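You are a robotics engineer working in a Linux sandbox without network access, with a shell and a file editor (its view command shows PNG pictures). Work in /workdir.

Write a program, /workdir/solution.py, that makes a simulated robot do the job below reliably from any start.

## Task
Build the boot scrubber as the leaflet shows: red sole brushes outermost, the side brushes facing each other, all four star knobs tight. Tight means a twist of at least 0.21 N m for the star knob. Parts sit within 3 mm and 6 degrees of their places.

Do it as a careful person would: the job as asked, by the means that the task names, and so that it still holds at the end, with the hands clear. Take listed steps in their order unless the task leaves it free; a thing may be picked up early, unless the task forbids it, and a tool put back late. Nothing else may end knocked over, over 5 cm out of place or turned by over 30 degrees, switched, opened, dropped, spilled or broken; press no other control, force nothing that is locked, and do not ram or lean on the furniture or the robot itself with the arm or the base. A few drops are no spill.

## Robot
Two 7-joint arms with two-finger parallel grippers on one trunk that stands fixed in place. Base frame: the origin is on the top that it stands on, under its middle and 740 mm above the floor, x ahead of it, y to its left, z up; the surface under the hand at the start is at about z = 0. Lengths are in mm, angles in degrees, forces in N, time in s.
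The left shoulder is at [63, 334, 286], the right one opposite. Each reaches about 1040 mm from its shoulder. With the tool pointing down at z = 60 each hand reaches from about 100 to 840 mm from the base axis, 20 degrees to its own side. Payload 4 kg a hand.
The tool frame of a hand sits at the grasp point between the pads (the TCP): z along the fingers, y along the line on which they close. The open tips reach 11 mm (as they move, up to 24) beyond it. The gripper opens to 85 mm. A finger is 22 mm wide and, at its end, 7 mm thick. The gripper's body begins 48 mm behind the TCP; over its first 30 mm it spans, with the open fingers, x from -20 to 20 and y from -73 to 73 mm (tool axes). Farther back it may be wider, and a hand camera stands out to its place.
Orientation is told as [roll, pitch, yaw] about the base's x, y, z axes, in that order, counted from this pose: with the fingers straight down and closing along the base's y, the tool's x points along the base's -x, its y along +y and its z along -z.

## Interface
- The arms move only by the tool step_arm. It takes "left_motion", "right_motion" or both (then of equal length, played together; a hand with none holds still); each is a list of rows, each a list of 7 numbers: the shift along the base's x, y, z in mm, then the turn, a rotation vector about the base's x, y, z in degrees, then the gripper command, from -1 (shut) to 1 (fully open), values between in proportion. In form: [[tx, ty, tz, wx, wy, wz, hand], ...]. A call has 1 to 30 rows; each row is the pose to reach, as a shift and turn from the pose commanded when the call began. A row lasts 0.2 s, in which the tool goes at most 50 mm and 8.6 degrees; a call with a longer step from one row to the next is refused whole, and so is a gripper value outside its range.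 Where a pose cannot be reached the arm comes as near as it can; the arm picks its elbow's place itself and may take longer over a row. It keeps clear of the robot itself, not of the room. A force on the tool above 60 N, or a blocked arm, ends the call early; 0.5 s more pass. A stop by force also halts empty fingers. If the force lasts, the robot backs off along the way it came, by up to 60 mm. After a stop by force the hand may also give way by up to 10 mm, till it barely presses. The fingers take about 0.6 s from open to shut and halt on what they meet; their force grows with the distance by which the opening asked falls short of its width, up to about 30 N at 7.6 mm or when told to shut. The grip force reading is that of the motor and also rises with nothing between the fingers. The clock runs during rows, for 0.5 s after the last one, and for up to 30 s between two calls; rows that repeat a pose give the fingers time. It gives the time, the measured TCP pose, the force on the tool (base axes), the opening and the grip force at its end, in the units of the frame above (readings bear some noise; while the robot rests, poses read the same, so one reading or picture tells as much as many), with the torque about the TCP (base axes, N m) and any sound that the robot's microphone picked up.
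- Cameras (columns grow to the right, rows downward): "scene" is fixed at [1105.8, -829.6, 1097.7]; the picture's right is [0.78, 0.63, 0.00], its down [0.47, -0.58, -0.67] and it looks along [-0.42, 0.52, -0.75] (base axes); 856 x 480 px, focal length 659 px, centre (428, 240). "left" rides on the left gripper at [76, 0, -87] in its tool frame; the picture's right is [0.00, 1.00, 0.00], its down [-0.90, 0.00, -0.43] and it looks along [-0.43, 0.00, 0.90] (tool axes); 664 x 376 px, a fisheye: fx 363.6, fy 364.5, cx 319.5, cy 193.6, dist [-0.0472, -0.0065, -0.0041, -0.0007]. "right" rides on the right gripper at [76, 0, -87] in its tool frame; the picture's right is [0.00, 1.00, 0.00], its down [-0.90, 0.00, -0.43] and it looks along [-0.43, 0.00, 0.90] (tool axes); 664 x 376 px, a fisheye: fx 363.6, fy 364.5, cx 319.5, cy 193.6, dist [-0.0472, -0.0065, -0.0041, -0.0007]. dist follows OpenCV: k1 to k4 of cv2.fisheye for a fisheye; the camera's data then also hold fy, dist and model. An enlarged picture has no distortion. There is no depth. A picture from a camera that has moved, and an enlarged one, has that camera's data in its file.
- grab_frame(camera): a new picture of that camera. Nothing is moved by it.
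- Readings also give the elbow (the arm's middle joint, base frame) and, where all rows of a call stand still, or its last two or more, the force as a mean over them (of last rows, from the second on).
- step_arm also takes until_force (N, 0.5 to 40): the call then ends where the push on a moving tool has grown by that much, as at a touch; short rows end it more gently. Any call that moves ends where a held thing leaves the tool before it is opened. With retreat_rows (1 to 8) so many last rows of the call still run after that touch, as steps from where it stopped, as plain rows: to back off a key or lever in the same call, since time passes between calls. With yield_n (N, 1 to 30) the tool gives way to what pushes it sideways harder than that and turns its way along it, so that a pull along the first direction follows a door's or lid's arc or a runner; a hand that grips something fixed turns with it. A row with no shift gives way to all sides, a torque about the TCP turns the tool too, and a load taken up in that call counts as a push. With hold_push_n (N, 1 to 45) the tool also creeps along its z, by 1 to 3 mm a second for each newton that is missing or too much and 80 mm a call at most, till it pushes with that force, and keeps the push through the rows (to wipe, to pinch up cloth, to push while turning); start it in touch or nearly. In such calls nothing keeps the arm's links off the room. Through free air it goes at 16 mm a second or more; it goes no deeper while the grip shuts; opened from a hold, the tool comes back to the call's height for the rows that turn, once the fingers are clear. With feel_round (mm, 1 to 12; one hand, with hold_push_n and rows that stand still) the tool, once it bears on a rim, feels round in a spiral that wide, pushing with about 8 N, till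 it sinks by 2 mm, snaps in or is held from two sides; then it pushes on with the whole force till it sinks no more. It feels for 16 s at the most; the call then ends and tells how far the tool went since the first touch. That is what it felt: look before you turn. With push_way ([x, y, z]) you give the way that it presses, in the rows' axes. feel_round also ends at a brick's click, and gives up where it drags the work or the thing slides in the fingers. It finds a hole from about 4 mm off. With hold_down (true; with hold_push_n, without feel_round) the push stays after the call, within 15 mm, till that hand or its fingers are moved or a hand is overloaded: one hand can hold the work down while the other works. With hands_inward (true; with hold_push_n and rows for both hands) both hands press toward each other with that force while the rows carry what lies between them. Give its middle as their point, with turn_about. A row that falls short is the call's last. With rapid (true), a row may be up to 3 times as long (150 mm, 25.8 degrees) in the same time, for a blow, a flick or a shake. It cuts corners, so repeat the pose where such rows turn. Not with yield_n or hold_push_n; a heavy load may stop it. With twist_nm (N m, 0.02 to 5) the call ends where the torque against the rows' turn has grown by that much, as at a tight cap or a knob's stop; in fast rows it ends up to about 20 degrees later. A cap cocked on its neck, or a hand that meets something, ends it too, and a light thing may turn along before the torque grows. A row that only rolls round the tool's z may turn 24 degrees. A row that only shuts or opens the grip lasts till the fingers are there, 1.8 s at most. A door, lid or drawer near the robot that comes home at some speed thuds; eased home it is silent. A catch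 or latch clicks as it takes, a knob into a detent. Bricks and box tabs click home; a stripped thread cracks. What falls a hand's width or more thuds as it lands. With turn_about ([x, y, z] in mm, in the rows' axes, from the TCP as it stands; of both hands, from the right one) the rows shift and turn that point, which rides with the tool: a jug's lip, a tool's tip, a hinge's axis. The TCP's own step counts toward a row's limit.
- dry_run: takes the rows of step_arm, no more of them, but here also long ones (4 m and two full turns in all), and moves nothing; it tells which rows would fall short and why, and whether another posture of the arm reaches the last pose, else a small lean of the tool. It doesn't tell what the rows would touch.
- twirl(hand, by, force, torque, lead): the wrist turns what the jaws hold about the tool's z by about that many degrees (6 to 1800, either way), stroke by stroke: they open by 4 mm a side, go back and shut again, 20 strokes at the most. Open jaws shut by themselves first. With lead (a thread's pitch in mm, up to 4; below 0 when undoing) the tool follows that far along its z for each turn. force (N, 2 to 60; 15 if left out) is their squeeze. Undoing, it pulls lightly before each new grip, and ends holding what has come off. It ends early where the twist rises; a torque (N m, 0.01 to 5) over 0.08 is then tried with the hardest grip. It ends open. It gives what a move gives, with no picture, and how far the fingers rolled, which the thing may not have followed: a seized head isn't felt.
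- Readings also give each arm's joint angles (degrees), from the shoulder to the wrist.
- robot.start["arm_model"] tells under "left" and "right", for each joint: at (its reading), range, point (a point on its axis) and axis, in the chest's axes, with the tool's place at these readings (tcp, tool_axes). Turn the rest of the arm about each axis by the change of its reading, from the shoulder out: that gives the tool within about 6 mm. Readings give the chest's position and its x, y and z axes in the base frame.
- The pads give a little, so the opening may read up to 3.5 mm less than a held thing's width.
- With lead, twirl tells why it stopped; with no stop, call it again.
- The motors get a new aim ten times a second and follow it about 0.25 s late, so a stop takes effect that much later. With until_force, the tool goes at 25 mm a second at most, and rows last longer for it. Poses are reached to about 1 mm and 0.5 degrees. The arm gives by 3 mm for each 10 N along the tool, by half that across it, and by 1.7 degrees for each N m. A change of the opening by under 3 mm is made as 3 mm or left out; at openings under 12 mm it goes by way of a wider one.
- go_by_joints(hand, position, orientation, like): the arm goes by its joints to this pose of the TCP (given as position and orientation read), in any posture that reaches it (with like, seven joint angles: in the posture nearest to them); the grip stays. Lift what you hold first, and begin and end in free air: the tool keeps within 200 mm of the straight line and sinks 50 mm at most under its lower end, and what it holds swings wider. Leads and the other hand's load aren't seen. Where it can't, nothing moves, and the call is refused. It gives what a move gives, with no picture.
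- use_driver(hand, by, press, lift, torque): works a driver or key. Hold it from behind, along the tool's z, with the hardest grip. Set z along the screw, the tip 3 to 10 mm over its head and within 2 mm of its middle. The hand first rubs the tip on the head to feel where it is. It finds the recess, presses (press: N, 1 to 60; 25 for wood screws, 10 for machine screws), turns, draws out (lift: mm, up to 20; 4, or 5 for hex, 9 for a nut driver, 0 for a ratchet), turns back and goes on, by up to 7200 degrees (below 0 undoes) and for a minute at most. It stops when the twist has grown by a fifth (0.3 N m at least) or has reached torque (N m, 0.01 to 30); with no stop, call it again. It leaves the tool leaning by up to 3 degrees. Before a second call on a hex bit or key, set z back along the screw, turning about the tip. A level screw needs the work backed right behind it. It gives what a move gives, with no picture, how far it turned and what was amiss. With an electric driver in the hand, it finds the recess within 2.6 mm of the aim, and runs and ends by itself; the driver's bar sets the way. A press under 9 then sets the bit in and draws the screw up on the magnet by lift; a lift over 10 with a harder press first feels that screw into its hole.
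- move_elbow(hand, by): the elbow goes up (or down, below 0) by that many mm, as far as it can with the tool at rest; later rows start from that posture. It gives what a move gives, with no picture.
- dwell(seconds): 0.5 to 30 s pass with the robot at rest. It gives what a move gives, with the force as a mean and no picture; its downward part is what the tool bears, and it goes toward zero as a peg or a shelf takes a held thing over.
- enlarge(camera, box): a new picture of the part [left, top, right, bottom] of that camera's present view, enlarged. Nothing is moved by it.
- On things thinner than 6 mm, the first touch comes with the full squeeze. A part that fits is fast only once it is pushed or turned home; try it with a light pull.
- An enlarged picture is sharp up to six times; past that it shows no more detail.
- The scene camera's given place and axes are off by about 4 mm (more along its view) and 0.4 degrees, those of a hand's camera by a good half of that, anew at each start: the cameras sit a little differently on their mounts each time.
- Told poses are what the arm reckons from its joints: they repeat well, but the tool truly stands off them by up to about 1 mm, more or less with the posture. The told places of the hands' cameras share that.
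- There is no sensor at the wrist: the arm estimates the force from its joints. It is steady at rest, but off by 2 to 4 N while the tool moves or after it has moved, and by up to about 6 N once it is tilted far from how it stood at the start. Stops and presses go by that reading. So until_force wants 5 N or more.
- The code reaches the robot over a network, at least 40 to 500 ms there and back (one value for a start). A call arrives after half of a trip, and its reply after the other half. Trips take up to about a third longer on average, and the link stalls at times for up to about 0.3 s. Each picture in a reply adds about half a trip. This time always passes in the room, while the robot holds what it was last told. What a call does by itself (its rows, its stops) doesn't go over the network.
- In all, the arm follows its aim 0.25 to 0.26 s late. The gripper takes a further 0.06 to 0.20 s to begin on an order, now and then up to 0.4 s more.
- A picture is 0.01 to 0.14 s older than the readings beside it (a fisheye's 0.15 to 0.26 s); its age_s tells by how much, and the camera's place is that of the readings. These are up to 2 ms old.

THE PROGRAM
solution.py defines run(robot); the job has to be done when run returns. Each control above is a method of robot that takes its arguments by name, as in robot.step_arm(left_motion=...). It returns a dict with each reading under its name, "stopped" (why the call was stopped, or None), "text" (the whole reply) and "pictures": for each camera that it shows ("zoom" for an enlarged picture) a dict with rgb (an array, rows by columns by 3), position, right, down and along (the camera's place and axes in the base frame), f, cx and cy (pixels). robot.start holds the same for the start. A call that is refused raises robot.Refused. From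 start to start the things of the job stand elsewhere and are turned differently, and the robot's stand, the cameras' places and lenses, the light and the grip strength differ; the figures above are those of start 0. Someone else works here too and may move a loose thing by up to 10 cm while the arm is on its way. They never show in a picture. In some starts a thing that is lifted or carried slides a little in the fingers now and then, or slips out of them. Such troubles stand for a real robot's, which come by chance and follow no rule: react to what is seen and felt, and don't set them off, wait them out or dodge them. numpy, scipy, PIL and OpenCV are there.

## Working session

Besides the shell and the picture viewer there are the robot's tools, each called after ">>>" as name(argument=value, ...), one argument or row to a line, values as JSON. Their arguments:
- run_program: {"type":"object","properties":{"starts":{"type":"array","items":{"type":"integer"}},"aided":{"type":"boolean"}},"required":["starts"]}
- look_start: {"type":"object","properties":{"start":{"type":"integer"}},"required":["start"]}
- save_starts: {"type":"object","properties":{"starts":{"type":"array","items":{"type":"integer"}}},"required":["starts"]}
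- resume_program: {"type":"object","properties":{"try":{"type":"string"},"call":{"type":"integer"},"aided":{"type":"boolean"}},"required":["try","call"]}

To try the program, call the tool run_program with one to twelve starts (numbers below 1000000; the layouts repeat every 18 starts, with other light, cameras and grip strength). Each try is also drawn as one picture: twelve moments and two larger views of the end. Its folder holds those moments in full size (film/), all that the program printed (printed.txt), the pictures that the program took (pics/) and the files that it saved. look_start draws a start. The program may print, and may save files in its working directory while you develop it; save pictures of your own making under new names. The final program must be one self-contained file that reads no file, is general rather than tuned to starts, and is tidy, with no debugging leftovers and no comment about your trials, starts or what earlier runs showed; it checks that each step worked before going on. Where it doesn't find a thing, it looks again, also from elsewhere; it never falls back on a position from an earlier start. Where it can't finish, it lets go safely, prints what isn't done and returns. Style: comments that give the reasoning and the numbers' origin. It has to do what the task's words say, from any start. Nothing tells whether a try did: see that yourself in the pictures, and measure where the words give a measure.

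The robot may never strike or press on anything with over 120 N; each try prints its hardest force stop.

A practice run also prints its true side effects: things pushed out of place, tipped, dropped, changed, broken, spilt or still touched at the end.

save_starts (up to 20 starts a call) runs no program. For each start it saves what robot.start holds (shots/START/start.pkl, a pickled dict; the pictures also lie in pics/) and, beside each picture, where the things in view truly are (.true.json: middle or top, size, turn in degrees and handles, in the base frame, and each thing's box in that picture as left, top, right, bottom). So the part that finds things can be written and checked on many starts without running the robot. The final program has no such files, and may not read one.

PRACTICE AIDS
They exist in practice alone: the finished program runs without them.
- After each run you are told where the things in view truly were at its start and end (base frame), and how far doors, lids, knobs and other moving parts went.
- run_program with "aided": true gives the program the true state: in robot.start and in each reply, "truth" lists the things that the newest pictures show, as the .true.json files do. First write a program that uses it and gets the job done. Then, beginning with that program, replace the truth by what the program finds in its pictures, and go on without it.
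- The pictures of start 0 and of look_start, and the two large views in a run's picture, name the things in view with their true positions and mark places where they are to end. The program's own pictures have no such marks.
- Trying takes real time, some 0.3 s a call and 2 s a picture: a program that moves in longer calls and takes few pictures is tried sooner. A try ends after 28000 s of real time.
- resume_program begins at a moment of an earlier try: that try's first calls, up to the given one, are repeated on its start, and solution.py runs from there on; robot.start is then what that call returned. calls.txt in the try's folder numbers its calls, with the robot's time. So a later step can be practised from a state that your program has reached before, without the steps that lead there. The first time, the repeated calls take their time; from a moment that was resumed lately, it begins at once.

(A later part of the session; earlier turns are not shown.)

```bash
cd /workdir && cat src/c_arm.py
```

```text
# ---------------------------------------------------------------------------------- moving

class Arm:
    """One arm with its gripper and its camera."""

    def __init__(self, robot, name):
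        self.robot, self.name = robot, name
        self.side = 1 if name == 'left' else -1
        self.shoulder = np.array([60.0, 330.0 * self.side, 286.0])
        self.home = tool(420, 470 * self.side, 300, 180)
        # The position readings stand up to 1.5 mm off the places told with the pictures. All is
        # reckoned as the pictures have it, so that offset is taken off the readings.
        self.offset = np.subtract(robot.start[name + '_position'],
                                  (told_camera(robot.start['pictures'][name]) @ inv(CAMERA))[:3, 3])
        self.read(robot.start)
        self.aim = self.pose  # the commanded pose, from which a call's rows count
        self.correction = np.eye(4)  # from the camera's told pose to its true one
        self.command = 1.0

    def read(self, reply):
        roll, pitch, yaw = reply[self.name + '_orientation']
        self.pose = pose(*(reply[self.name + '_position'] - self.offset), yaw, pitch, roll) @ DOWN
        self.opening = reply[self.name + '_width']
        self.roll = reply[self.name + '_joint angles'][6]
        self.elbow_height = reply[self.name + '_elbow'][2]

    def call(self, control, aim=None, **arguments):
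        """Runs a control that moves the arm and that should leave it commanded to aim."""
        try:
            reply = getattr(self.robot, control)(**arguments)
        except self.robot.Refused as refusal:
            raise Trouble(f'{control} was refused: {refusal}')
        self.read(reply)
        # No reading tells the commanded pose. The tool ends some 0.3 mm off it by chance, so a
        # small difference is believed only in part; a larger one is the arm giving to a push.
        if aim is None or reply['stopped']:
            self.aim = self.pose
        else:
            off = steps_of(inv(aim) @ self.pose)
            self.aim = aim @ motion(0.3 * off * (np.abs(off).max() < 2.5))
        return reply

    def bearing(self, T):
        """The direction from the shoulder to T."""
        return np.degrees(np.arctan2(*(T[1::-1, 3] - self.shoulder[1::-1])))

    def stretch(self, T):
        """The distance from the shoulder to the wrist."""
        return np.linalg.norm(apply(T, WRIST) - self.shoulder)

    def slope(self, T):
        """How steeply the upper arm rises with the tool at T and the elbow at its highest."""
        stretch = self.stretch(T)
        bend = (UPPER_ARM ** 2 + stretch ** 2 - FOREARM ** 2) / (2 * UPPER_ARM * stretch)
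        rise = (apply(T, WRIST) - self.shoulder)[2] / stretch
        return np.degrees(np.arcsin(rise) + np.arccos(np.clip(bend, -1, 1)))

    def reaches(self, T, spare=0.0):
        """The links and the elbow's range bound the stretch; the last joint's range of 175
        degrees either way bounds the heading. The way there comes from above. Toward the middle
        the upper arm (55 mm in radius) passes over the leaflet, whose top is only 30 mm under
        the shoulder and may stand 100 mm from it; that takes a slope of 17 degrees."""
        stretches = self.stretch(T), self.stretch(raised(T, CARRY - T[2, 3]))
        return 265 + spare < min(stretches) and max(stretches) < 724 - spare \
            and abs(heading(T) - 180 - self.bearing(T)) < 160 - spare \
            and (self.side * self.bearing(T) > -20 or self.slope(T) > 19 + spare / 2)

    def within_reach(self, T):
        """T, shifted on its level toward or away from the shoulder as far as needed."""
        way = pose(yaw=self.bearing(T))[:2, 0]
        for _ in range(100):
            if 290 < self.stretch(T) < 710:
                break
            T = pose(*way * (5 if self.stretch(T) < 500 else -5)) @ T
        return T

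    def unfold(self):
        """Swings the hand from its start, next to the last joint's limit, to mid range."""
        self.move(pose(450, 380 * self.side, 380) @ pose(*-self.pose[:3, 3]) @ self.pose)
        elbow_up = [-20.0, 40.0, 0.0, 85.0, 0.0, 50.0, 20.0]
        self.call('go_by_joints', self.home, hand=self.name, position=self.home[:3, 3].tolist(),
                  orientation=[0, 0, 180], like=elbow_up)

    def follow(self, start, poses, **options):
        rows = [[*(T[:3, 3] - start[:3, 3]), *steps_of(T @ inv(start))[3:], self.command] for T in poses]
        options[self.name + '_motion'] = np.round(rows, 3).tolist()
        return self.call('step_arm', poses[-1], **options)['stopped']

    def path(self, *goals, stride=40.0):
        """The commanded pose and, from it, one pose a row straight to each goal in turn."""
        # Large turns keep away from heading 0, where the last joint's range ends. After turning
        # a knob the hand may stand past it; that joint's angle (mirrored for the arms) tells.
        rough = 180 + self.bearing(self.aim) - self.side * self.roll
        path, now = [self.aim], rough + wrapped(heading(self.aim) - rough)
        for goal in goals:
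            turn = heading(goal) - now
            turn = wrapped(turn) if abs(wrapped(turn)) < 30 else turn
            path += between(path[-1], goal, turn, stride)
            now += turn
        return path

    def move(self, *goals, stride=40.0, rest=1, **options):
        """Goes straight to each goal in turn. Returns why it was stopped, or None."""
        path = self.path(*goals, stride=stride)
        path += path[-1:] * rest
        for first in range(0, len(path) - 1, 21):  # 21 rows turn by less than half a turn
            stopped = self.follow(path[first], path[first + 1:first + 22], **options)
            if stopped:
                return stopped
        return None

    def go(self, *goals, **options):
        """A move through free air, which has to arrive. After a contact the commanded pose may
        lie some millimetres off the tool's; that shows at the move's end and is then made good."""
        for path in (goals, goals[-1:]):
            stopped = self.move(*path, **options)
            short = np.linalg.norm(self.pose[:3, 3] - goals[-1][:3, 3])
            if stopped or short < 2:
                break
            self.aim = self.pose
        if stopped or short > 4:
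            raise Trouble(f'the {self.name} hand ended {short:.0f} mm short ({stopped})')

    def feel(self, goal, stride, force):
        """Goes straight down or up. Returns whether a touch stopped it or holds it back."""
        if self.move(goal, stride=stride, until_force=force):
            self.aim = raised(goal, self.pose[2, 3] - goal[2, 3])
        return abs(self.pose[2, 3] - goal[2, 3]) > 3

    def lift(self):
        """Lifts by feel. The parts weigh under 3 N, so what resists is fast and is let go."""
        stopped = self.move(raised(self.aim, 20), stride=5, rest=0, until_force=15)
        if stopped:
            self.grip(self.opening + 8)
            raise Trouble(f'the {self.name} hand could not lift ({stopped})')

    def rise(self, stride=20.0):
        self.go(raised(self.aim, max(10.0, CARRY - self.aim[2, 3])), stride=stride, rest=0)

    def travel(self, goal, height=CARRY, **options):
        """Up, across and down. With the TCP at CARRY, a held part's underside clears the studs.
        The elbow sinks as the hand turns, so it is lifted after each quarter turn (11 rows)."""
        way = self.path(*(raised(T, max(0.0, height - T[2, 3])) for T in (self.aim, goal)))
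        for first in range(1, len(way), 11):
            self.go(*way[first:first + 11], rest=0)
            self.lift_elbow()
        self.go(goal, **options)

    def lift_elbow(self):
        """Keeps the upper arm off the leaflet. At a slope of 45 degrees it is far from it."""
        sine = min(np.sin(np.radians(self.slope(self.pose))) - 0.05, np.sin(np.radians(45)))
        if self.elbow_height < self.shoulder[2] + UPPER_ARM * sine:
            self.call('move_elbow', self.aim, hand=self.name, by=400)  # as far as it goes

    def park(self):
        if np.linalg.norm(self.pose[:3, 3] - self.home[:3, 3]) > 10:
            self.travel(self.home, rest=0)

    def set_opening(self, opening):
        """Sets the opening that the next move asks for."""
        self.command = float(np.clip(2 * opening / FULL_OPEN - 1, -1, 1))

    def grip(self, opening):
        self.set_opening(opening)
        self.move(rest=2)

    def press(self, force, turn, rows):
        """Pushes along the fingers while it turns clockwise, as seen from above."""
        steps = [[0, 0, 0, 0, 0, -turn * (k + 1) / rows, self.command] for k in range(rows)]
        return self.call('step_arm', hold_push_n=force, **{self.name + '_motion': steps})

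    def aimed_at(self, point, distance, like):
        """The tool pose, turned as like, whose camera has the point straight ahead."""
        camera = like @ CAMERA
        return self.within_reach(pose(*(point - apply(camera, [0, 0, distance]))) @ like)

    def look(self):
        """The middle of the fisheye's view, 67 degrees square, without distortion."""
        shot = self.robot.enlarge(camera=self.name, box=[132, 0, 508, 376])['pictures']['zoom']
        told = told_camera(shot) @ inv(CAMERA)
        self.offset += 0.2 * (self.pose - told)[:3, 3].clip(-1, 1)  # a mean, as readings are noisy
        self.pose = told
        return Picture(shot, self.correction, placed(self.pose, finger_boxes(self.opening), 1.5))


def between(start, goal, turn, stride):
    """Poses on the straight way, at most stride and 8 degrees apart, with that turn about the
    vertical."""
    shift = goal[:3, 3] - start[:3, 3]
    rest = steps_of(inv(pose(yaw=turn) @ start) @ goal) * [0, 0, 0, 1, 1, 1]
    count = int(np.ceil(max(np.linalg.norm(shift) / stride, (abs(turn) + np.linalg.norm(rest)) / 8) - 0.001))
    poses = [pose(yaw=turn * k / count) @ start @ motion(rest * k / count) for k in range(1, count + 1)]
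    for k, T in enumerate(poses, 1):
        T[:3, 3] = start[:3, 3] + shift * k / count
    return poses
```

```bash
cd /workdir && sed -n 1,400p src/d_job.py
```

```text
# ---------------------------------------------------------------------------------- the job

# How sure a pose is, by axis (see fit).
FLAT = (5, 5, 0.01, 0.01, 0.01, 1)  # a thing that lies at a known height
CALIBRATED = (5, 5, 2, 0.01, 0.01, 1)  # the plate: the camera's height is off by up to 1 mm
UNCALIBRATED = (10, 10, 5, 0.3, 0.3, 2)

MARKS_SEEN, RIM_SEEN = 0.45, 0.7  # the agreement from which they count as found

LEVELS = (0.0, FLOOR, PLATE_TOP, CLAMP.rest, 97.0)  # parts lie flat there; 97 is a side brush's top
HEAPS = (20.0, 33.0, BRISTLE_TOP, 97.0)  # a fallen part may lie on others
PITCH = 1.25  # of the M8 studs
TWIST = 0.35  # N m: well over the 0.21 asked, and under what the pads can hold (over 0.5)
# Where a part doesn't go in: shifts along and across it, and turns that move its ends as much.
NUDGES = [pose(x, y, 0, yaw) for x, y, yaw in (
    (0, 0, 0), (1, 0, 0), (-1, 0, 0), (0, 1, 0), (0, -1, 0), (0, 0, 0.5), (0, 0, -0.5),
    (0, 0, 0), (1.4, 1.4, 0), (-1.4, -1.4, 0), (1.4, -1.4, 0), (-1.4, 1.4, 0))]


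@dataclass
class Grasp:
    arm: Arm
    point: np.ndarray  # between the lowest corners of the finger tips
    yaw: float
    lean: float
    width: float
    opening: float = FULL_OPEN

    @property
    def pose(self):
        tips = tool(*self.point, self.yaw, self.lean)  # a finger is 22 mm wide
        return raised(tips, 11 * np.sin(np.radians(self.lean))) @ pose(z=-tip_reach(self.width))

    def room(self, obstacles):
        return room(apply(self.pose, hand_points(self.opening)), obstacles)


def grasp_of(arm, kind, T, yaw, lean):
    """How a part lying at T is taken for mounting."""
    point = apply(T, [0, (kind.low[1] + kind.high[1]) / 2, kind.tips]) - kind.offset * pose(yaw=yaw)[:3, 0]
    point[2] = max(point[2], min(T[2, 3], FLOOR) + 1.5)
    return Grasp(arm, point, yaw, lean, kind.width, kind.width + 14)


def shallow_grasps(arm, kind, T, yaw):
    """Holds anywhere along a part by the bare last 6 mm of the pads, which need the least room."""
    for x in np.arange(kind.low[0] + 8, kind.high[0] - 7, 8):
        for z in {high[2] - 6 for _, high in kind.boxes}:
            between_pads = [b for b in kind.boxes if abs(x) < b[1, 0] + 11 and z < b[1, 2]]
            if between_pads and all(abs(abs(x) - b[1, 0] - 4) > 7 for b in between_pads):
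                low, high = np.min(between_pads, (0, 1))[1], np.max(between_pads, (0, 1))[1]
                yield Grasp(arm, apply(T, [x, (low + high) / 2, z]), yaw, 0, high - low, high - low + 5)


def turns_of(kind, T):
    """Guesses for a fit: a knob's lobes may point anywhere."""
    return [T @ pose(yaw=turn) for turn in (range(0, 51, 10) if kind is KNOB else [0])]


def around(T):
    """Guesses for a fit: two arms' views of one thing may lie 2.5 mm apart."""
    return [T @ pose(x, y) for x, y in ((0, 0), (1.5, 0), (-1.5, 0), (0, 1.5), (0, -1.5))]


def lies_flat(T):
    return slant(T) < 0.2 and np.isclose(T[2, 3], LEVELS, atol=0.1).any()


@dataclass
class Load:
    """A part in the fingers."""
    arm: Arm
    kind: Kind
    origin: np.ndarray  # where it was taken
    first: np.ndarray   # its pose in the tool as it was taken
    held: np.ndarray    # its pose in the tool as last seen

    @property
    def pose(self):
        return self.arm.pose @ self.held


class Job:
    def __init__(self, robot):
        self.robot = robot
        self.arms = [Arm(robot, name) for name in ('right', 'left')]
        self.plate = None
        self.done = []   # the seats that are filled
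        self.seen = defaultdict(list)  # loose parts by their kind, as last seen
        self.load = None
        self.berth = None  # where the part in work lay flat
        self.vacated = []  # where brushes lay on a floor
        self.nudges = cycle(NUDGES)

    # ------------------------------------------------------------------------------ looking

    def built(self, margin=0.0, plate=None):
        """The boxes of the parts that are mounted."""
        plate = self.plate if plate is None else plate
        return [b for seat in self.done for b in placed(plate @ seat.pose, seat.kind.boxes, margin)]

    def obstacles(self):
        loose = [b for kind, poses in self.seen.items() for T in poses for b in placed(T, kind.boxes)]
        return [] if self.plate is None else placed(self.plate, PLATE.boxes) + self.built() + loose

    def arms_by_distance(self, point):
        return sorted(self.arms, key=lambda arm: np.linalg.norm(arm.shoulder[:2] - point[:2]))

    def make_way(self, arm):
        for other in self.arms:
            if other is not arm and not (self.load and self.load.arm is other):
                other.park()

    def look_at(self, arm, point, distance, like):
        goal = arm.aimed_at(point, distance, like)
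        while room(apply(goal, hand_points(FULL_OPEN)), self.obstacles()) < 10:
            goal = raised(goal, 10)
        self.make_way(arm)
        arm.travel(goal, rest=2)
        return arm.look()

    def look_down(self, point, distance, lean=LEAN):
        """With the nearer arm, its wrist on its own side, where it reaches farthest."""
        arm = self.arms_by_distance(point)[0]
        arm.set_opening(FULL_OPEN)
        return self.look_at(arm, point, distance, tool(0, 0, 0, 180 - 90 * arm.side, lean))

    # ------------------------------------------------------------------------------ the plate

    def count(self, kind):
        return sum(seat.kind is kind for seat in self.done)

    def marks(self):
        """The tops of the pins and studs that no part covers yet."""
        if self.count(SIDE) == 2:
            return STUB_EDGES[self.count(KNOB) * len(STUB_EDGES) // 4:]
        return np.vstack([STUD_EDGES, PIN_EDGES[len(self.done) * len(PIN_EDGES) // 4:]])

    def fit_plate(self, picture, guess, spread, far=False):
        """Fits the marks, which are exact, with a little help from the rim, which is found from
        farther off. Returns the pose and how well the marks and the rim agree with it."""
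        picture = picture.behind(self.built(-1.0, guess))
        if far:
            guess = fit(picture, guess, PLATE.edges, spread, 8.0)
        guesses = around(pose(*guess[:2, 3], 0, heading(guess)))
        edges = np.vstack([self.marks(), PLATE.edges * [1, 1, 1, 1, 1, 1, 1, 0.2]])
        T, _ = best_fit(picture, guesses, edges, spread)
        if agreement(picture, T, self.marks())[0] < MARKS_SEEN:
            T = fit(picture, guesses[0], PLATE.edges, spread)
        rim, share = agreement(picture, T, PLATE.edges)
        return T, agreement(picture, T, self.marks())[0], rim * (share > 0.15)

    def look_at_plate(self, spot):
        """From over its middle, the side brushes would hide two of its edges."""
        return self.look_down(spot - [0, 110 if self.count(SIDE) else 0, 0], 380)

    def find_plate(self):
        scene = Picture(self.robot.grab_frame(camera='scene')['pictures']['scene'])
        spots = [T[:3, 3] for T in matches(scene, PLATE, 0.0, 3) if looks_like(scene, PLATE, T)]
        if self.plate is not None:
            spots.insert(0, self.plate[:3, 3])
        for spot in spots + [np.array([x, y, 0.0]) for y in (0, -200, 200) for x in (550, 400, 700)]:
            picture = self.look_at_plate(spot)
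            for T in matches(picture, PLATE, 0.0, 3):
                T = pose(*T[:2, 3], 0, wrapped(heading(T), 180))
                T, marks, rim = self.fit_plate(picture, T, CALIBRATED if self.done else UNCALIBRATED, True)
                if rim > (0.4 if marks > MARKS_SEEN else RIM_SEEN) and picture.shows(T[:3, 3]):
                    self.plate = pose(*T[:2, 3], 0, heading(T))
                    return
        raise Trouble("the plate isn't to be seen")

    def calibrate(self, arm):
        """Views from three sides and at two leans tell the mount's shift and tilt from the plate's
        place; views from beside each other tell its roll from the plate's turn. Returns whether
        they agree, to about half a millimetre."""
        views, own = [], 180 - 90 * arm.side
        for yaw, lean, aside in ((own, 5, 0), (own, LEAN, 110), (own, LEAN, -110), (180, LEAN, 100),
                                 (180, LEAN, -100), (180, 0, 0), (360 - own, 0, 0)):
            point = apply(pose(*self.plate[:2, 3], 50, yaw), [0, aside, 0])
            picture = self.look_at(arm, point, 280, tool(0, 0, 0, yaw, lean))
            T, marks, _ = self.fit_plate(picture, self.plate, UNCALIBRATED, True)
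            if marks > MARKS_SEEN:
                views.append((picture, edge_hits(picture, T, self.marks(), 0.6)))
                arm.correction, self.plate, miss = calibrated(views, self.plate)
        if len(views) >= 5 and miss < 0.9:
            return True
        arm.correction = np.eye(4)
        return False

    def measure_plate(self, picture):
        """Whether the plate is still about in its place. Where the light or a knob hides the
        marks, the rim tells."""
        T, marks, rim = self.fit_plate(picture, self.plate, CALIBRATED)
        if marks > MARKS_SEEN or rim > RIM_SEEN:
            self.plate = T
        return self.plate is T

    # ------------------------------------------------------------------------------ loose parts

    def loose(self, picture, kind, level):
        """What is built hides itself and all behind it from the search. Seen aslant, a mounted
        sleeve or scraper still peeps out of that cover, and any knob on a stud may be fast on it."""
        taken = [self.plate @ seat.pose for seat in SEATS if seat.kind is kind
                 and (kind is KNOB or kind in (SLEEVE, SCRAPER) and seat in self.done)]
        return [T for T in detect(picture.behind(self.built(2.0)), kind, level)
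                if all(apart(T, place) > 18 for place in taken)]

    def heaped(self, picture, kind):
        """Parts that lie on others. A scraper can stand on the bed of sole bristles only."""
        if kind is SCRAPER:
            return [T for T in self.loose(picture, kind, BRISTLE_TOP)
                    if abs(T[2, 3] - BRISTLE_TOP) < 8 and apart(T, self.plate) < 100]
        return [T for level in HEAPS for T in self.loose(picture, kind, level) if T[2, 3] > kind.rest + 5]

    def strays(self, picture, kind):
        """Parts within half their length of the plate: they have fallen and may block a seat."""
        found = distinct(self.loose(picture, kind, PLATE_TOP) + self.heaped(picture, kind))
        return [T for T in found if room([T[:3, 3]], placed(self.plate, PLATE.boxes)) < kind.high[0]]

    def search(self, kind):
        """Yields rough poses of loose parts: those seen before, then those of a new look round."""
        spots = [(0, -340), (0, 340), (0, 0), (0, -480), (0, 480), (-150, -300), (-150, 300)]
        while True:
            while self.seen[kind]:
                yield self.seen[kind].pop(0)
            if not spots:
                return
            picture = self.look_down(apply(self.plate, [*spots.pop(0), 0]), 420)
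            for other in {kind} | {seat.kind for seat in SEATS if seat not in self.done}:
                self.seen[other] = distinct(self.loose(picture, other, other.rest) + self.seen[other])
            # One that lies on others goes first.
            self.seen[kind] = distinct(self.seen[kind][::-1] + self.heaped(picture, kind))[::-1]

    def inspect(self, kind, rough):
        """Measures the part from close by. Returns None if it isn't there any more."""
        picture = self.look_down(apply(rough, [0, 0, kind.top]), 170 if kind.round else 230)
        z = rough[2, 3]
        for level in (z, kind.rest, z - 6, z + 6):  # seen from afar, its height is unsure
            found = sorted(self.loose(picture, kind, level), key=lambda T: apart(T, rough))
            there = bool(found) and apart(found[0], rough) < 15
            if there:
                break
        self.seen[kind] = distinct(found + self.seen[kind])[int(there):]
        if not there:
            return None
        T = found[0]
        for small in (SLEEVE, KNOB):  # what seemed one from afar, but lies within this part, is none
            self.seen[small] = [P for P in self.seen[small] if room([P[:3, 3]], placed(T, kind.boxes)) > 8]
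        level = min(LEVELS, key=lambda z: abs(z - T[2, 3]) - 2 * (z == kind.rest))
        if abs(T[2, 3] - level) > 3.5 or slant(T) > 2:
            return T
        return fit(picture, pose(*T[:2, 3], level, heading(T)), kind.edges, FLAT, 2.0)

    def measured(self, kind):
        """Yields exact poses of loose parts."""
        for rough in islice(self.search(kind), 12):
            T = self.inspect(kind, rough)
            if T is not None:
                yield T

    def tool_at(self, arm, place, kind, held, spare=-3.0):
        """The tool pose that brings the held part to this place, or None if out of reach."""
        T = place @ inv(held)
        turns = [180 + arm.bearing(place) - heading(T)] if kind.round else np.arange(0, 360, kind.period)
        poses = sorted((place @ pose(yaw=turn) @ inv(held) for turn in turns),
                       key=lambda T: abs(heading(T) - 180 + 45 * arm.side))
        return next((T for T in poses if arm.reaches(T, spare)), None)

    def yaws(self, arm, kind, T):
        """The headings of the hand that suit a part, best first."""
        axes = [heading(T)]
        if kind.round:  # they stand in rows along the plate, with the tray's rim close beside them
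            axes = heading(self.plate) + np.array([90, 45, 135, 0])
        yaws = [yaw for axis in axes for yaw in
                sorted([axis % 360, (axis + 180) % 360], key=lambda yaw: abs(yaw - 180 + 90 * arm.side))]
        if kind is KNOB:  # one pad on a lobe and the other on two, so that it doesn't turn in them
            yaws = [yaw + wrapped(heading(T) - 90 - yaw, kind.period / 2) for yaw in yaws]
        return yaws

    def plan(self, kind, T, place):
        """A grasp with room for the hand that can bring the part from T to the place, or None."""
        obstacles = self.obstacles()
        for arm, spare, lean in product(self.arms_by_distance(T[:3, 3]), (4, 0), kind.leans):
            for yaw in self.yaws(arm, kind, T):
                grasp = grasp_of(arm, kind, T, yaw, lean)
                goal = self.tool_at(arm, place, kind, inv(grasp.pose) @ T, spare)
                if goal is not None and arm.reaches(grasp.pose, spare):
                    for play, needed in ((14, 1.5), (10, 1.5), (6, 0)):
                        grasp.opening = kind.width + play
                        if grasp.room(obstacles) > needed:
                            return grasp
        return None

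    def free_floor(self):
        """Of the places where a brush lay, the one with the most room."""
        if not self.vacated:
            raise Trouble('no floor is known to be free')
        return max(self.vacated, key=lambda T: room([T[:3, 3]], self.obstacles()))

    def berths(self, kind, near):
        """Free and flat places to put a part down, the nearest first."""
        if not kind.round:
            if self.berth is not None:
                return [self.berth]
            return [self.free_floor()] if kind is SCRAPER and self.vacated else []
        # A round part wouldn't find its peg again, but the floor where brushes lay is free. The
        # fingers need 40 mm round it, and the hand above them 90 mm from what is built.
        spots = [T @ pose(x) for T in self.vacated for x in (0, -40, 40, -80, 80)]
        obstacles, plate = self.obstacles(), placed(self.plate, PLATE.boxes)
        spots = [T for T in spots if room([T[:3, 3]], obstacles) > 40 and room([T[:3, 3]], plate) > 90]
        ledges = [raised(self.plate @ seat.pose, SIDE.top) for seat in self.done if seat.kind is SIDE]
        return sorted(spots, key=lambda T: apart(T, near)) + ledges

    def fetch(self, seat):
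        """Finds and takes a part for the seat."""
        kind, place = seat.kind, self.plate @ seat.pose
        for T in chain(self.measured(kind), self.stood_up() if kind is SCRAPER else ()):
            # Only a part that lay flat is sure to sit well in the pads, so another is laid flat
            # first. A round one that the near arm can't bring to its stud is handed on that way.
            berths = self.berths(kind, place)
            direct = [place] if lies_flat(T) or not berths else []
            detours = (berth for berth in berths
                       if not direct or kind.round and self.plan(kind, berth, place))
            for goal in chain(direct, detours):
                grasp = self.plan(kind, T, goal)
                if grasp is not None:
                    if self.take(kind, T, grasp):
                        if goal is place:
                            return
                        if lies_flat(T):
                            self.watch()
                        self.set_down(goal)
                    break
            else:
                self.pull_clear(kind, T)
        raise Trouble(f'no {kind.name} is to be had')

    def close_on(self, kind, T, grasp):
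        """Looks once more from just above, goes down and grips. Returns where the part lies, or
        None if it has been moved."""
        arm = grasp.arm
        self.make_way(arm)
        arm.set_opening(grasp.opening)
        arm.travel(raised(grasp.pose, kind.high[2] + 15), rest=2)
        picture = arm.look()
        now, quality = best_fit(picture, [T], kind.edges, FLAT)
        if quality < 0.6 * kind.quality and lies_flat(T):
            self.seen[kind].insert(0, T)
            return None
        goal = pose(*(now - T)[:2, 3]) @ grasp.pose if lies_flat(T) else grasp.pose
        if arm.feel(goal, 5, 10):
            if arm.pose[2, 3] > goal[2, 3] + 6:
                raise Trouble(f'the fingers met something on the way to the {kind.name}')
            arm.go(raised(arm.aim, 1.5))  # a tip stands on the tray's rim, a rail or a clip
        arm.grip(0)
        if abs(arm.opening - grasp.width) > 3:
            raise Trouble(f'the fingers shut to {arm.opening:.0f} mm, not on the {kind.name}')
        return now

    def take(self, kind, T, grasp):
        arm, flat = grasp.arm, lies_flat(T)
        T = self.close_on(kind, T, grasp)
        if T is None:
            return False
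        # The pads have drawn the part to their middle, but it still stands on its level.
        T, _ = best_fit(arm.look(), turns_of(kind, T), kind.edges, (4, 4, 0.01, 0.01, 0.01, 3))
        self.load = Load(arm, kind, T, inv(arm.pose) @ T, inv(arm.pose) @ T)
        if flat:
            self.berth = T
            if kind in (RED, BLACK, SIDE) and T[2, 3] < FLOOR + 1:
                self.vacated.append(T)
        arm.lift()
        return True

    def pull_clear(self, kind, T):
        """Draws a part that lies too close to another a little aside, so that the fingers fit.
        A scraper would topple, but it hangs safely by its top edge and is lifted out."""
        obstacles = self.obstacles()
        arm = self.arms_by_distance(T[:3, 3])[0]
        yaw = self.yaws(arm, kind, T)[0]
        grasps = [grasp for grasp in shallow_grasps(arm, kind, T, yaw) if arm.reaches(grasp.pose)]
        if kind.round or not grasps:
            return

        def worth(shift):  # room counts up to 4 mm, and short ways are better
            moved_to = T @ pose(*shift)
            body = apply(raised(moved_to, 3), points_in(kind.boxes))
            gap = grasp_of(arm, kind, moved_to, yaw, LEAN).room(obstacles)
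            return min(gap, room(body, obstacles), 4) - 0.05 * np.linalg.norm(shift)

        shift = max(((x, y) for x in (0, -20, 20) for y in range(-24, 25, 4)), key=worth)
        grasp = max(grasps, key=lambda grasp: min(grasp.room(obstacles), 0 if kind is SCRAPER else 3)
                    - 0.005 * np.linalg.norm(grasp.point - T[:3, 3]))
        if kind is SCRAPER:
            if grasp.room(obstacles) > -5 and self.take(kind, T, grasp):
                self.set_down(self.free_floor())
        elif shift != (0, 0) and grasp.room(obstacles) >= 0 and self.close_on(kind, T, grasp) is not None:
            way = pose(*T[:3, :3] @ [*shift, 0])
```

```bash
cd /workdir && sed -n 400,740p src/d_job.py
```

```text
            way = pose(*T[:3, :3] @ [*shift, 0])
            start = arm.aim
            arm.move(raised(start, 2), raised(way @ start, 2), way @ start, stride=4, until_force=15)
            arm.grip(grasp.opening)
            arm.rise()
            self.seen[kind].insert(0, way @ T)

    def watch(self, picture=None):
        """Measures how the load lies in the fingers; the pads leave it free in their plane only."""
        load = self.load
        arm, kind = load.arm, load.kind
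        if abs(arm.opening - kind.width) > 3:
            raise Trouble(f'the {kind.name} has slipped from the fingers')
        picture = picture or arm.look()
        # The scraper's narrow top tells nothing of its depth, but any slide moves its end.
        blind = kind in (SCRAPER, KNOB)
        depth = 0.01 if blind else 4
        spread = (4, 4 if kind.round else 1, depth, 0.01, 0.01 if kind.round else depth, 3)
        guesses = [raised(load.pose, -drop) for drop in ((0,) if blind else (0, 6, 12))]
        T, quality = best_fit(picture, guesses, kind.edges, spread)
        if quality < 0.6 * kind.quality:
            raise Trouble(f"the {kind.name} isn't to be seen as it was taken")
        load.held = inv(arm.pose) @ T
        slide = steps_of(inv(load.first) @ load.held)
        if np.abs(slide[[0, 1, 2, 4]]).max() > {SCRAPER: 1.2, KNOB: 2.0}.get(kind, 8.0):
            raise Trouble(f'the {kind.name} has slid in the fingers')

    def set_down(self, place):
        """Carries the load high and lowers it by feel, as it may hang lower than known."""
        arm, kind = self.load.arm, self.load.kind
        goal = self.tool_at(arm, place, kind, self.load.held)
        if goal is None:
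            goal = place @ inv(self.load.held)
        arm.travel(raised(goal, 45), CARRY + 25, rest=2)
        arm.feel(raised(goal, -4), 4, 10)
        self.seen[kind].insert(0, place)
        self.berth = None
        self.let_go()

    def let_go(self):
        arm, kind = self.load.arm, self.load.kind
        arm.grip(kind.width + 5)  # next to a mounted sole brush there is room for no more
        self.load = None
        arm.rise()

    # ------------------------------------------------------------------------------ a fallen scraper

    def stood_up(self):
        """Stands up a scraper that lies flat, and yields its pose.

        It can be taken only by its edges then, so it has to change hands: the right one lays it
        on the sole bristles, the left one holds it upright, and the right one takes it by its
        faces and stands it on the floor where a brush lay.
        """
        left = self.arms[1]
        ledge = self.plate @ pose(0, 0, BRISTLE_TOP, 90)
        for T in islice(self.measured(FALLEN), 5):
            if apart(T, ledge) < 15 and abs(wrapped(heading(T) - heading(ledge), 180)) < 15:
                # 45 mm off its middle, the left fingers leave 18 mm of room for the right ones.
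                yaw = self.yaws(left, FALLEN, T)[0]
                end = pose(*T[:2, 3], BRISTLE_TOP, yaw) @ pose(-45)
                if self.take(FALLEN, T, grasp_of(left, FALLEN, end, yaw, 0)):
                    self.hand_over()
                    yield from self.measured(SCRAPER)
            elif side := self.crowded_side(T):
                self.drag(T, -side)
            elif self.take(FALLEN, T, self.edge_grasp(T)):
                self.set_down(ledge)

    def edge_grasp(self, T):
        """The right hand's hold on it. Near the shoulder, only a wide lean keeps the wrist far
        enough from that."""
        right = self.arms[0]
        for yaw, lean in product(self.yaws(right, FALLEN, T), (LEAN, 10, 40, 55)):
            grasp = grasp_of(right, FALLEN, T, yaw, lean)
            if right.reaches(grasp.pose, 10):
                return grasp
        raise Trouble('the fallen scraper bar is out of reach')

    def crowded_side(self, T):
        """The side (1 or -1) on which a finger has no room, or 0. The colours of plain ground
        scatter by 0.2 of their mean, those of a tray's rim by 0.8."""
        if T[2, 3] > FLOOR + 5:  # it lies on something, with air beside it
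            return 0
        picture = self.look_down(T[:3, 3], 300)
        strips = {side: picture.patch(T, (-30, 30), (25 * side, 38 * side), 0) for side in (1, -1)}
        scatter = {side: colours.std(0).sum() / colours.mean() for side, colours in strips.items()}
        return max(scatter, key=scatter.get) if max(scatter.values()) > 0.35 else 0

    def drag(self, T, side):
        """The shut tips press on its face and draw it aside by a little more than a finger needs."""
        tips = replace(self.edge_grasp(T), point=apply(T, [0, -5 * side, FALLEN.top]), width=0)
        arm, way = tips.arm, pose(*T[:2, 1] * 18 * side)
        self.make_way(arm)
        arm.set_opening(0)
        arm.travel(raised(tips.pose, 20), rest=2)
        if arm.feel(raised(tips.pose, -10), 2, 8):
            arm.move(way @ arm.aim, stride=2, hold_push_n=8, push_way=[0, 0, -1])
        arm.rise()
        self.seen[FALLEN].insert(0, way @ T)

    def hand_over(self):
        """Between the arms, and so high that the level left gripper (73 mm each way) clears the
        studs. It rolls by 88 degrees only, since at 90 its pose would have no heading."""
        right, left = self.arms
        middle = pose(520, -60, 215)
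        upright = raised(middle, -SCRAPER.top / 2)
        level = self.tool_at(left, middle @ pose(z=-FALLEN.top / 2), FALLEN, self.load.held)
        grasp = grasp_of(right, SCRAPER, upright, 180, LEAN)
        left.travel(level)
        left.go(middle @ pose(roll=-88) @ inv(middle) @ level, rest=2)
        try:
            self.close_on(SCRAPER, upright, grasp)
        except Trouble:
            right.grip(grasp.opening)
            right.go(raised(right.aim, 50), right.home)
            raise
        floor = self.free_floor()
        self.load = Load(right, SCRAPER, floor, inv(right.pose) @ upright, inv(right.pose) @ upright)
        left.grip(FALLEN.width + 14)
        left.go(pose(y=60) @ left.aim)
        left.park()
        self.set_down(floor)

    # ------------------------------------------------------------------------------ mounting

    def over(self, seat, z, nudge=np.eye(4)):
        """The tool pose that holds the load over its seat, with its underside at z."""
        load = self.load
        place = raised(self.plate @ seat.pose @ nudge, z - seat.pose[2, 3])
        T = self.tool_at(load.arm, place, load.kind, load.held)
        if T is None:
            raise Trouble(f"the {load.kind.name}'s seat is out of reach")
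        return T

    def sinks(self, seat, z, nudge, stride, force):
        """Lowers the load to z. A bar with one end on a pin turns in the pads at little force,
        so its higher end has to be down as well."""
        load = self.load
        load.arm.feel(self.over(seat, z, nudge), stride, force)
        if load.kind is not SLEEVE:  # a stud that comes through a sleeve hides its top
            self.watch()
        T = inv(self.plate) @ load.pose
        return T[2, 3] + load.kind.high[0] * abs(T[2, 0]) < z + 3

    def bites(self, seat, nudge):
        """Starts the knob's thread under a light push, and tries it with a light pull."""
        arm = self.load.arm
        arm.feel(self.over(seat, seat.entry - 7, nudge), 2, 8)
        arm.press(8, 150, 15)
        height = arm.pose[2, 3]
        arm.move(raised(arm.aim, 11), stride=1.5, until_force=20)
        return arm.pose[2, 3] < height + 2.5

    def mount(self, seat):
        load = self.load
        arm, kind = load.arm, load.kind
        like = self.over(seat, seat.pose[2, 3])
        behind = 30 * pose(yaw=heading(like))[:3, 0]
        if kind.round:  # from the inner side, the stud's top stands out against the plate's rim
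            point = apply(self.plate, [seat.pose[0, 3], seat.pose[1, 3] / 2, STUD_TOP]) + behind
        else:  # the far studs show on both sides of the load
            point = self.plate[:3, 3] - behind
        picture = self.look_at(arm, point, 200 if kind.round else 300, like)
        self.watch(picture)
        if not self.measure_plate(picture.behind(placed(load.pose, kind.boxes, 1.0))):
            raise Trouble("the plate isn't where it was")
        arm.travel(self.over(seat, seat.entry + 18), rest=2)
        picture = arm.look()
        self.watch(picture)
        if kind is SCRAPER:  # its slots leave only 1 mm, so the plate is measured again from here
            self.measure_plate(picture.behind(placed(load.pose, kind.boxes, 1.0)))
        # A scraper that meets a slot's wall tilts unseen in the pads, so it gets one try a grasp.
        for nudge in islice(self.nudges, 1 if kind is SCRAPER else 7):
            arm.go(self.over(seat, seat.entry + 3, nudge), stride=4, rest=2, until_force=15)
            if kind is KNOB:
                is_in = self.bites(seat, nudge)
            else:
                is_in = self.sinks(seat, seat.entry - 7, nudge, 2, 8) \
                    and self.sinks(seat, seat.pose[2, 3] + seat.release, nudge, 4, 12)
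            if is_in:
                return self.let_go()
            ends = load.kind.high[0] * abs(load.pose[2, 0])
            arm.go(raised(arm.aim, max(10, seat.entry + 5 + ends - load.pose[2, 3])), stride=4, rest=0)
        raise Trouble(f"the {kind.name} doesn't go in")

    def see_knob(self, seat):
        """The arm for a knob, and the knob's pose (None if it isn't on its stud). Seen aslant,
        its height shows as a shift off the stud."""
        place = self.plate @ seat.pose
        arm = self.arms_by_distance(place[:3, 3])[0]
        arm.set_opening(FULL_OPEN)
        guesses = [raised(T, z) for z in (0, 4, 8) for T in turns_of(KNOB, place)]
        for aside in (0, -60, 60):
            upright = tool(0, 0, 0, 180 + arm.bearing(place) + aside * arm.side)
            picture = self.look_at(arm, apply(place, [0, 0, KNOB.top]), 150, upright)
            T, quality = best_fit(picture, guesses, KNOB.edges, (0.3, 0.3, 5, 0.01, 0.01, 3))
            if quality > 0.4 and looks_like(picture, KNOB, T):
                return arm, T
        return arm, None

    def twirl(self, arm, T, by, torque):
        """Turns the knob that stands at T. Returns the twist at which that ended, or 0."""
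        grasp = grasp_of(arm, KNOB, T, 180 + arm.bearing(T), 0)
        arm.set_opening(grasp.opening)
        arm.go(raised(grasp.pose, 22), rest=2)
        if arm.feel(grasp.pose, 5, 10):
            raise Trouble('the fingers met something on the way to the star knob')
        why = arm.call('twirl', hand=arm.name, by=by, force=20, torque=torque,
                       lead=PITCH if by > 0 else -PITCH)['stopped'] or ''
        arm.rise()
        if 'nothing' in why or arm.opening < KNOB.width:
            raise Trouble("the fingers didn't find the star knob")
        slip = re.search(r'slip, at about ([\d.]+) N m', why)
        return float(slip[1]) if slip else torque if 'torque asked for' in why else 0.0

    def tighten(self, seat):
        """The twist is only estimated from the joints. So a knob counts as tight once it is down
        on the brush, two twirls in a row have ended at the twist, and the last left its lobes
        where they were."""
        place = self.plate @ seat.pose
        sights, stops = [], 0
        for _ in range(12):  # a twirl gives about 900 degrees; 7 mm of thread take 2000
            arm, T = self.see_knob(seat)
            if T is None:
                raise Trouble("the star knob isn't to be seen on its stud")
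            sights.append(T)
            gap, descent = T[2, 3] - place[2, 3], sights[0][2, 3] - T[2, 3]
            grip_at = raised(place, max(0.0, gap))
            if stops < 2 or abs(wrapped(heading(T) - heading(sights[-2]), KNOB.period)) > 5:
                stops = stops + 1 if self.twirl(arm, grip_at, 1800, TWIST) > 0.8 * TWIST else 0
            elif gap < 3.5 or descent > 4:  # half of the thread's 7 mm
                return
            else:  # stuck high up, it is cross-threaded and has to go back a little
                self.twirl(arm, grip_at, -150, 2 * TWIST)
                stops = 0
        raise Trouble("the star knob doesn't get tight")

    def sits(self, seat):
        """Whether the part is seen in its seat, from above or else aslant. Its pins, slots or
        studs hold it to 1 mm, and off them it stands 10 mm high; the limit lies between. The
        edges round an empty seat may match half of the outline, but not the colours."""
        kind, place = seat.kind, self.plate @ seat.pose
        if kind is KNOB:
            return self.see_knob(seat)[1] is not None
        spread = (3, 3, 1 if kind.round else 5, 0.01, 0.01, 3)  # a small outline tells no height
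        studs = placed(self.plate, STUD_BOXES, 1.0)
        for lean in (LEAN, 10):
            picture = self.look_down(apply(place, [0, 0, kind.top]), 150 if kind.round else 230, lean)
            T, quality = best_fit(picture.behind(studs), around(place), kind.edges, spread)
            off = np.abs(steps_of(inv(place) @ T)[:3]).max()
            if quality > 0.62 and off < 4.5 and looks_like(picture, kind, T):
                return True
        return False

    # ------------------------------------------------------------------------------ the whole

    def free_hands(self):
        """A part still held goes to its berth, to be taken afresh, and both hands come up."""
        if self.load is not None:
            load = self.load
            load.arm.move(rest=3)  # fingers that lost their part take that long to shut
            if load.arm.opening > 2.5 and load.arm.command < -0.99:
                if load.pose[2, 3] < STUD_TOP:
                    load.arm.lift()
                load.arm.rise(stride=10)
                berths = [T for T in self.berths(load.kind, load.origin)
                          if self.tool_at(load.arm, T, load.kind, load.held) is not None]
                self.set_down(berths[0] if berths else load.origin)
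            self.load = None
        for arm in self.arms:
            if arm.aim[2, 3] < CARRY - 5:
                arm.grip(arm.opening + 5)
                arm.rise()

    def install(self, seat):
        self.berth, self.nudges = None, cycle(NUDGES)
        for again in range(10):
            try:
                if again:  # whatever went wrong may have moved things
                    self.free_hands()
                    self.seen.clear()
                    picture = self.look_at_plate(self.plate[:3, 3])
                    if not self.measure_plate(picture):
                        self.find_plate()
                    self.seen[seat.kind] = self.strays(picture, seat.kind)
                if not (again and self.sits(seat)):
                    self.fetch(seat)
                    self.mount(seat)
                    if seat.kind is not KNOB and not self.sits(seat):
                        raise Trouble(f"the {seat.kind.name} isn't seen in its seat")
                if seat.kind is KNOB:
                    self.tighten(seat)
                return
            except Trouble as trouble:
                print(f'Part {len(self.done) + 1} of {len(SEATS)}: {trouble}.')
        raise Trouble(f"the {seat.kind.name} couldn't be fitted")

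    def prepare(self):
        for arm in self.arms:
            arm.unfold()
        for _ in range(3):
            self.find_plate()
            if all(self.calibrate(arm) for arm in self.arms):
                return
        raise Trouble("the views of the plate don't agree")

    def build(self):
        self.prepare()
        for seat in SEATS:
            self.install(seat)
            self.done.append(seat)

    def leave(self):
        self.free_hands()
        for arm in self.arms:
            arm.park()


def succeeds(step):
    try:
        step()
    except Trouble as trouble:
        print(f'Stopped: {trouble}.')
        return False
    return True


def run(robot):
    job = Job(robot)
    built = succeeds(job.build)
    if not succeeds(job.leave):  # a hand that was held back has let go by now
        succeeds(job.leave)
    missing = ', '.join(seat.kind.name for seat in SEATS if seat not in job.done)
    print('The boot scrubber is built.' if built else f'Not done: {missing}.')
```

```bash
cd /workdir && cat src/a_model.py
```

```text
"""Builds the boot scrubber in the order of its leaflet.

Steps: four sole brushes on the pins (red outermost), two scrapers in their slots, then on the
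studs two clamp bars, four sleeves, two side brushes (bristles inward) and four star knobs.

Every part goes through the same round: find it, measure it from close by, take it, measure how
it lies in the fingers, measure the plate, lower it by feel, let go, and look whether it sits.
The fits leave about 1.5 mm, so each hand camera is first calibrated on the plate. After a step
that didn't work, the hands are freed, all is looked at afresh, and the step is done again.

Units: mm, degrees, N. A pose is a 4 x 4 matrix. A part's own frame has its origin in the middle
of its underside, x along its length and z up.
"""
import re
from collections import defaultdict
from copy import copy
from dataclasses import dataclass, replace
from functools import lru_cache
from itertools import chain, cycle, islice, product

import cv2
import numpy as np
from scipy.spatial.transform import Rotation


class Trouble(Exception):
    """A step didn't work; the message says what was seen or felt."""


# ---------------------------------------------------------------------------------- poses

def pose(x=0.0, y=0.0, z=0.0, yaw=0.0, pitch=0.0, roll=0.0):
    T = np.eye(4)
    T[:3, :3] = Rotation.from_euler('xyz', [roll, pitch, yaw], degrees=True).as_matrix()
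    T[:3, 3] = x, y, z
    return T


def motion(step):
    """The pose for a shift (3 numbers) and a rotation vector (3 numbers)."""
    T = np.eye(4)
    T[:3, :3] = Rotation.from_rotvec(step[3:6], degrees=True).as_matrix()
    T[:3, 3] = step[:3]
    return T


def steps_of(T):
    """The inverse of motion()."""
    return np.r_[T[:3, 3], Rotation.from_matrix(T[:3, :3]).as_rotvec(degrees=True)]


def inv(T):
    return np.linalg.inv(T)


def apply(T, points):
    return np.asarray(points, float) @ T[:3, :3].T + T[:3, 3]


def raised(T, dz):
    return pose(z=dz) @ T


def heading(T):
    """The turn about the vertical, read from the y axis, which a lean leaves level."""
    return np.degrees(np.arctan2(-T[0, 1], T[1, 1])) % 360


def wrapped(angle, period=360):
    return (angle + period / 2) % period - period / 2


def slant(T):
    return np.degrees(np.arccos(min(1.0, abs(T[2, 2]))))


def apart(A, B):
    """The distance between two poses, seen from above."""
    return np.linalg.norm((A - B)[:2, 3])


def box(x, y, z):
    """Its low and its high corner, from a range for each axis; a single number means +-."""
    return np.array([(-r, r) if np.isscalar(r) else sorted(r) for r in (x, y, z)], float).T


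def placed(T, boxes, margin=0.0):
    return [(T, low - margin, high + margin) for low, high in boxes]


def points_in(boxes):
    """Points at most 7 mm apart, so that no stud (8 mm) passes between them."""
    grids = [np.meshgrid(*[np.linspace(a, b, 2 + int((b - a) / 7)) for a, b in corners.T])
             for corners in boxes]
    return np.vstack([np.stack(grid, -1).reshape(-1, 3) for grid in grids])


def room(points, obstacles):
    """The least gap between points and placed boxes. All is approached from above, so the
    space under a box counts as filled."""
    gaps = [np.inf]
    for T, low, high in obstacles:
        local = apply(inv(T), points)
        gaps.append(np.maximum((local - high).max(1), (low - local)[:, :2].max(1)).min())
    return min(gaps)


# ---------------------------------------------------------------------------------- the robot

DOWN = np.diag([-1.0, 1.0, -1.0, 1.0])  # the tool's axes at orientation [0, 0, 0]
LEAN = 25.5  # a hand camera looks this far off the tool's z; leant so, it looks straight down
CAMERA = pose(75.65, 0, -86.9, pitch=-LEAN) @ pose(yaw=90)  # in the tool, as pictures tell it
UPPER_ARM, FOREARM, WRIST = 421.0, 314.0, (0, 0, -309.5)  # from the arm model; WRIST in the tool
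FULL_OPEN = 85.0
CARRY = 162.0


def tool(x, y, z, yaw, lean=0.0):
    """A tool pose. At yaw 180 the camera is on the far side; a lean lifts the camera."""
    return pose(x, y, z, yaw, lean) @ DOWN


def tip_reach(opening):
    """How far the tips pass the TCP: they swing on 57 mm links, from 11 mm (open) to 24 mm."""
    return np.sqrt(57.0 ** 2 - ((opening - 12.4) / 2) ** 2) - 33.0


def finger_boxes(opening):
    """The palm and, on each side, the pad, its backing and the links, as the other hand's
    camera shows them."""
    tip, half = tip_reach(opening), opening / 2
    steps = ((11, 0, 7, 0), (8, 0, 14, 7), (18, -2, 14, 40), (13, 0, 33, 48))
    return [box(20, 40, (-80, -48)), box(20, 73, (-80, -68))] + [
        box(x, (side * (half + inner), side * (half + outer)), (-70, tip - back))
        for side in (-1, 1) for x, inner, outer, back in steps]


@lru_cache
def hand_points(opening):
    """The fingers, and behind them the gripper's body with the camera."""
    return points_in(finger_boxes(opening) + [box((-45, 100), 73, (-80, -78))])


# ---------------------------------------------------------------------------------- the parts
# An edge model has one row for each point: place (3), outward normal (3), sign, weight. Sign 1
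# means brighter inside the outline, -1 darker, 0 either. All sizes were measured in enlarged
# pictures of the parts.

FLOOR = 5.0  # of the trays


def circle(x, y, z, radius, sign, weight=1.0, count=20):
    a = np.arange(count) * 2 * np.pi / count
    return np.array([[x + radius * c, y + radius * s, z, c, s, 0, sign, weight]
                     for c, s in zip(np.cos(a), np.sin(a))])


def line(start, end, z, sign, weight=1.0, spacing=4.0):
    """Points along an edge that has the outside on its right."""
    start, way = np.array(start, float), np.subtract(end, start)
    length = np.linalg.norm(way)
    count = max(2, round(length / spacing))
    return np.array([[*(start + way * (k + 0.5) / count), z, way[1] / length, -way[0] / length, 0,
                      sign, weight] for k in range(count)])


def rectangle(length, width, z, sign, weight=1.0, spacing=4.0, end_spacing=2.0):
    a, b = length / 2, width / 2
    return np.vstack([line((-a, -b), (a, -b), z, sign, weight, spacing),
                      line((a, b), (-a, b), z, sign, weight, spacing),
                      line((a, 1 - b), (a, b - 1), z, sign, weight, end_spacing),
                      line((-a, b - 1), (-a, 1 - b), z, sign, weight, end_spacing)])


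def star(tip, notch, z, sign):
    """The outline of the knob's seven lobes."""
    corners = [(r * np.cos(k * np.pi / 7), r * np.sin(k * np.pi / 7))
               for k, r in enumerate([tip, notch] * 7 + [tip])]
    return np.vstack([line(a, b, z, sign, spacing=2.0) for a, b in zip(corners, corners[1:])])


def bar(length, width, z, hole_x, hole_radius):
    return np.vstack([rectangle(length, width, z, 1),
                      circle(-hole_x, 0, z, hole_radius, -1), circle(hole_x, 0, z, hole_radius, -1)])


@dataclass(eq=False)
class Kind:
    name: str
    edges: np.ndarray
    boxes: list          # its body, then its bristles
    period: float        # it looks the same after this turn; 0 if at any turn
    tips: float          # how far over its underside the finger tips end
    offset: float = 0.0  # the pads take it this far toward the camera's end, to show that end
    rest: float = FLOOR  # height of its underside where it waits
    leans: tuple = (LEAN, 33.0, 15.0, 40.0)  # the others serve where the first is out of reach
    quality: float = 0.7  # this share of its outline must lie on edges

    def __post_init__(self):
        self.low, self.high = np.min(self.boxes, (0, 1)), np.max(self.boxes, (0, 1))
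        self.width = self.high[1] - self.low[1]
        self.top = float(np.median(self.edges[:, 2]))  # height of the face whose edges are measured
        self.round = self.period < 90


RED = Kind('red sole brush', bar(209.7, 27.7, 14, 93, 3.8),
           [box(105, 14, (0, 14)), box(78, 11, (14, 38))], 180, tips=2.5, offset=14)
BLACK = replace(RED, name='black sole brush')
SCRAPER = Kind('scraper bar', rectangle(128.6, 4.2, 44, 1, end_spacing=0.4),
               [box(65, 2.5, (0, 44))], 180, tips=18, offset=5)
FALLEN = Kind('fallen scraper bar', rectangle(128.6, 43, 5, 0), [box(65, 22, (0, 5))], 180,
              tips=1, rest=0, quality=0.8)
CLAMP = Kind('clamp bar', bar(225.4, 23.4, 8, 100, 5.1), [box(113, 12, (0, 8))], 180,
             tips=-4, offset=16, rest=13)
SLEEVE = Kind('spacer sleeve', np.vstack([circle(0, 0, 30, 9.9, 0, count=36), circle(0, 0, 30, 4.5, -1)]),
              [box(10, 10, (0, 30))], 0, tips=9, offset=3)
SIDE = Kind('side brush', bar(225.7, 29.7, 36, 100, 4.9),
            [box(113, 15, (0, 36)), box(85, (15, 49), (3, 33))], 360, tips=9, offset=22)
KNOB = Kind('star knob', star(14.9, 12.7, 18, 0), [box(16, 16, (0, 18))], 360 / 7, tips=4,
            leans=(0.0,), quality=0.55)

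# The plate's frame lies on the table, with x along the rows of pins.
PLATE_TOP, PIN_TOP, SLOT_TOP, STUD_TOP, BRISTLE_TOP = 9.0, 19.0, 30.0, 105.0, 47.0
STUDS = [(x, y) for y in (93, -93) for x in (100, -100)]
PINS = [(x, y) for x in (69, 23, -23, -69) for y in (-93, 93)]
PIN_EDGES = np.vstack([circle(x, y, PIN_TOP, 2.2, 1, count=12) for x, y in PINS])
STUD_EDGES = np.vstack([circle(x, y, STUD_TOP, 3.05, 1) for x, y in STUDS])
# Before a side brush's wood a stud's top may be dull or bright, but its chamfer is always darker.
STUB_EDGES = np.vstack([np.vstack([circle(x, y, STUD_TOP, 3.05, 0), circle(x, y, STUD_TOP - 0.8, 3.9, -1)])
                        for x, y in STUDS])
STUD_BOXES = [box((x - 4, x + 4), (y - 4, y + 4), (0, STUD_TOP)) for x, y in STUDS]
PLATE = Kind('plate', rectangle(270, 240, 7.7, -1, spacing=10, end_spacing=10),
             [box(135, 120, (0, PLATE_TOP))] + STUD_BOXES
             + [box((x - 3, x + 3), (y - 3, y + 3), (0, PIN_TOP)) for x, y in PINS]
             + [box((116 * i, 130 * i), (54 * j, 70 * j), (0, SLOT_TOP)) for i in (-1, 1) for j in (-1, 1)],
             180, tips=0)


@dataclass(eq=False)
class Seat:
    kind: Kind
    pose: np.ndarray     # in the plate's frame
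    entry: float         # height of the underside at which it meets its pins, slots or studs
    release: float = 0.0  # the fingers let go this far over the seat


# The leaflet's steps. Each height is the one before plus that part's thickness. The fingers must
# stay over the sole bristles, so clamp bars and sleeves slide the last bit down their studs.
SEATS = (
    [Seat(kind, pose(x, 0, 9, 90), PIN_TOP)
     for kind, x in ((RED, 69), (BLACK, 23), (BLACK, -23), (RED, -69))]
    + [Seat(SCRAPER, pose(x, 0, 9, 90), SLOT_TOP) for x in (123, -123)]
    + [Seat(CLAMP, pose(0, y, 23), STUD_TOP, BRISTLE_TOP + 2 - CLAMP.tips - 23) for y in (-93, 93)]
    + [Seat(SLEEVE, pose(x, y, 31), STUD_TOP, BRISTLE_TOP + 2 - SLEEVE.tips - 31) for x, y in STUDS]
    + [Seat(SIDE, pose(0, y, 61, yaw), STUD_TOP) for y, yaw in ((-93, 0), (93, 180))]
    + [Seat(KNOB, pose(x, y, 97), STUD_TOP) for x, y in STUDS])
```

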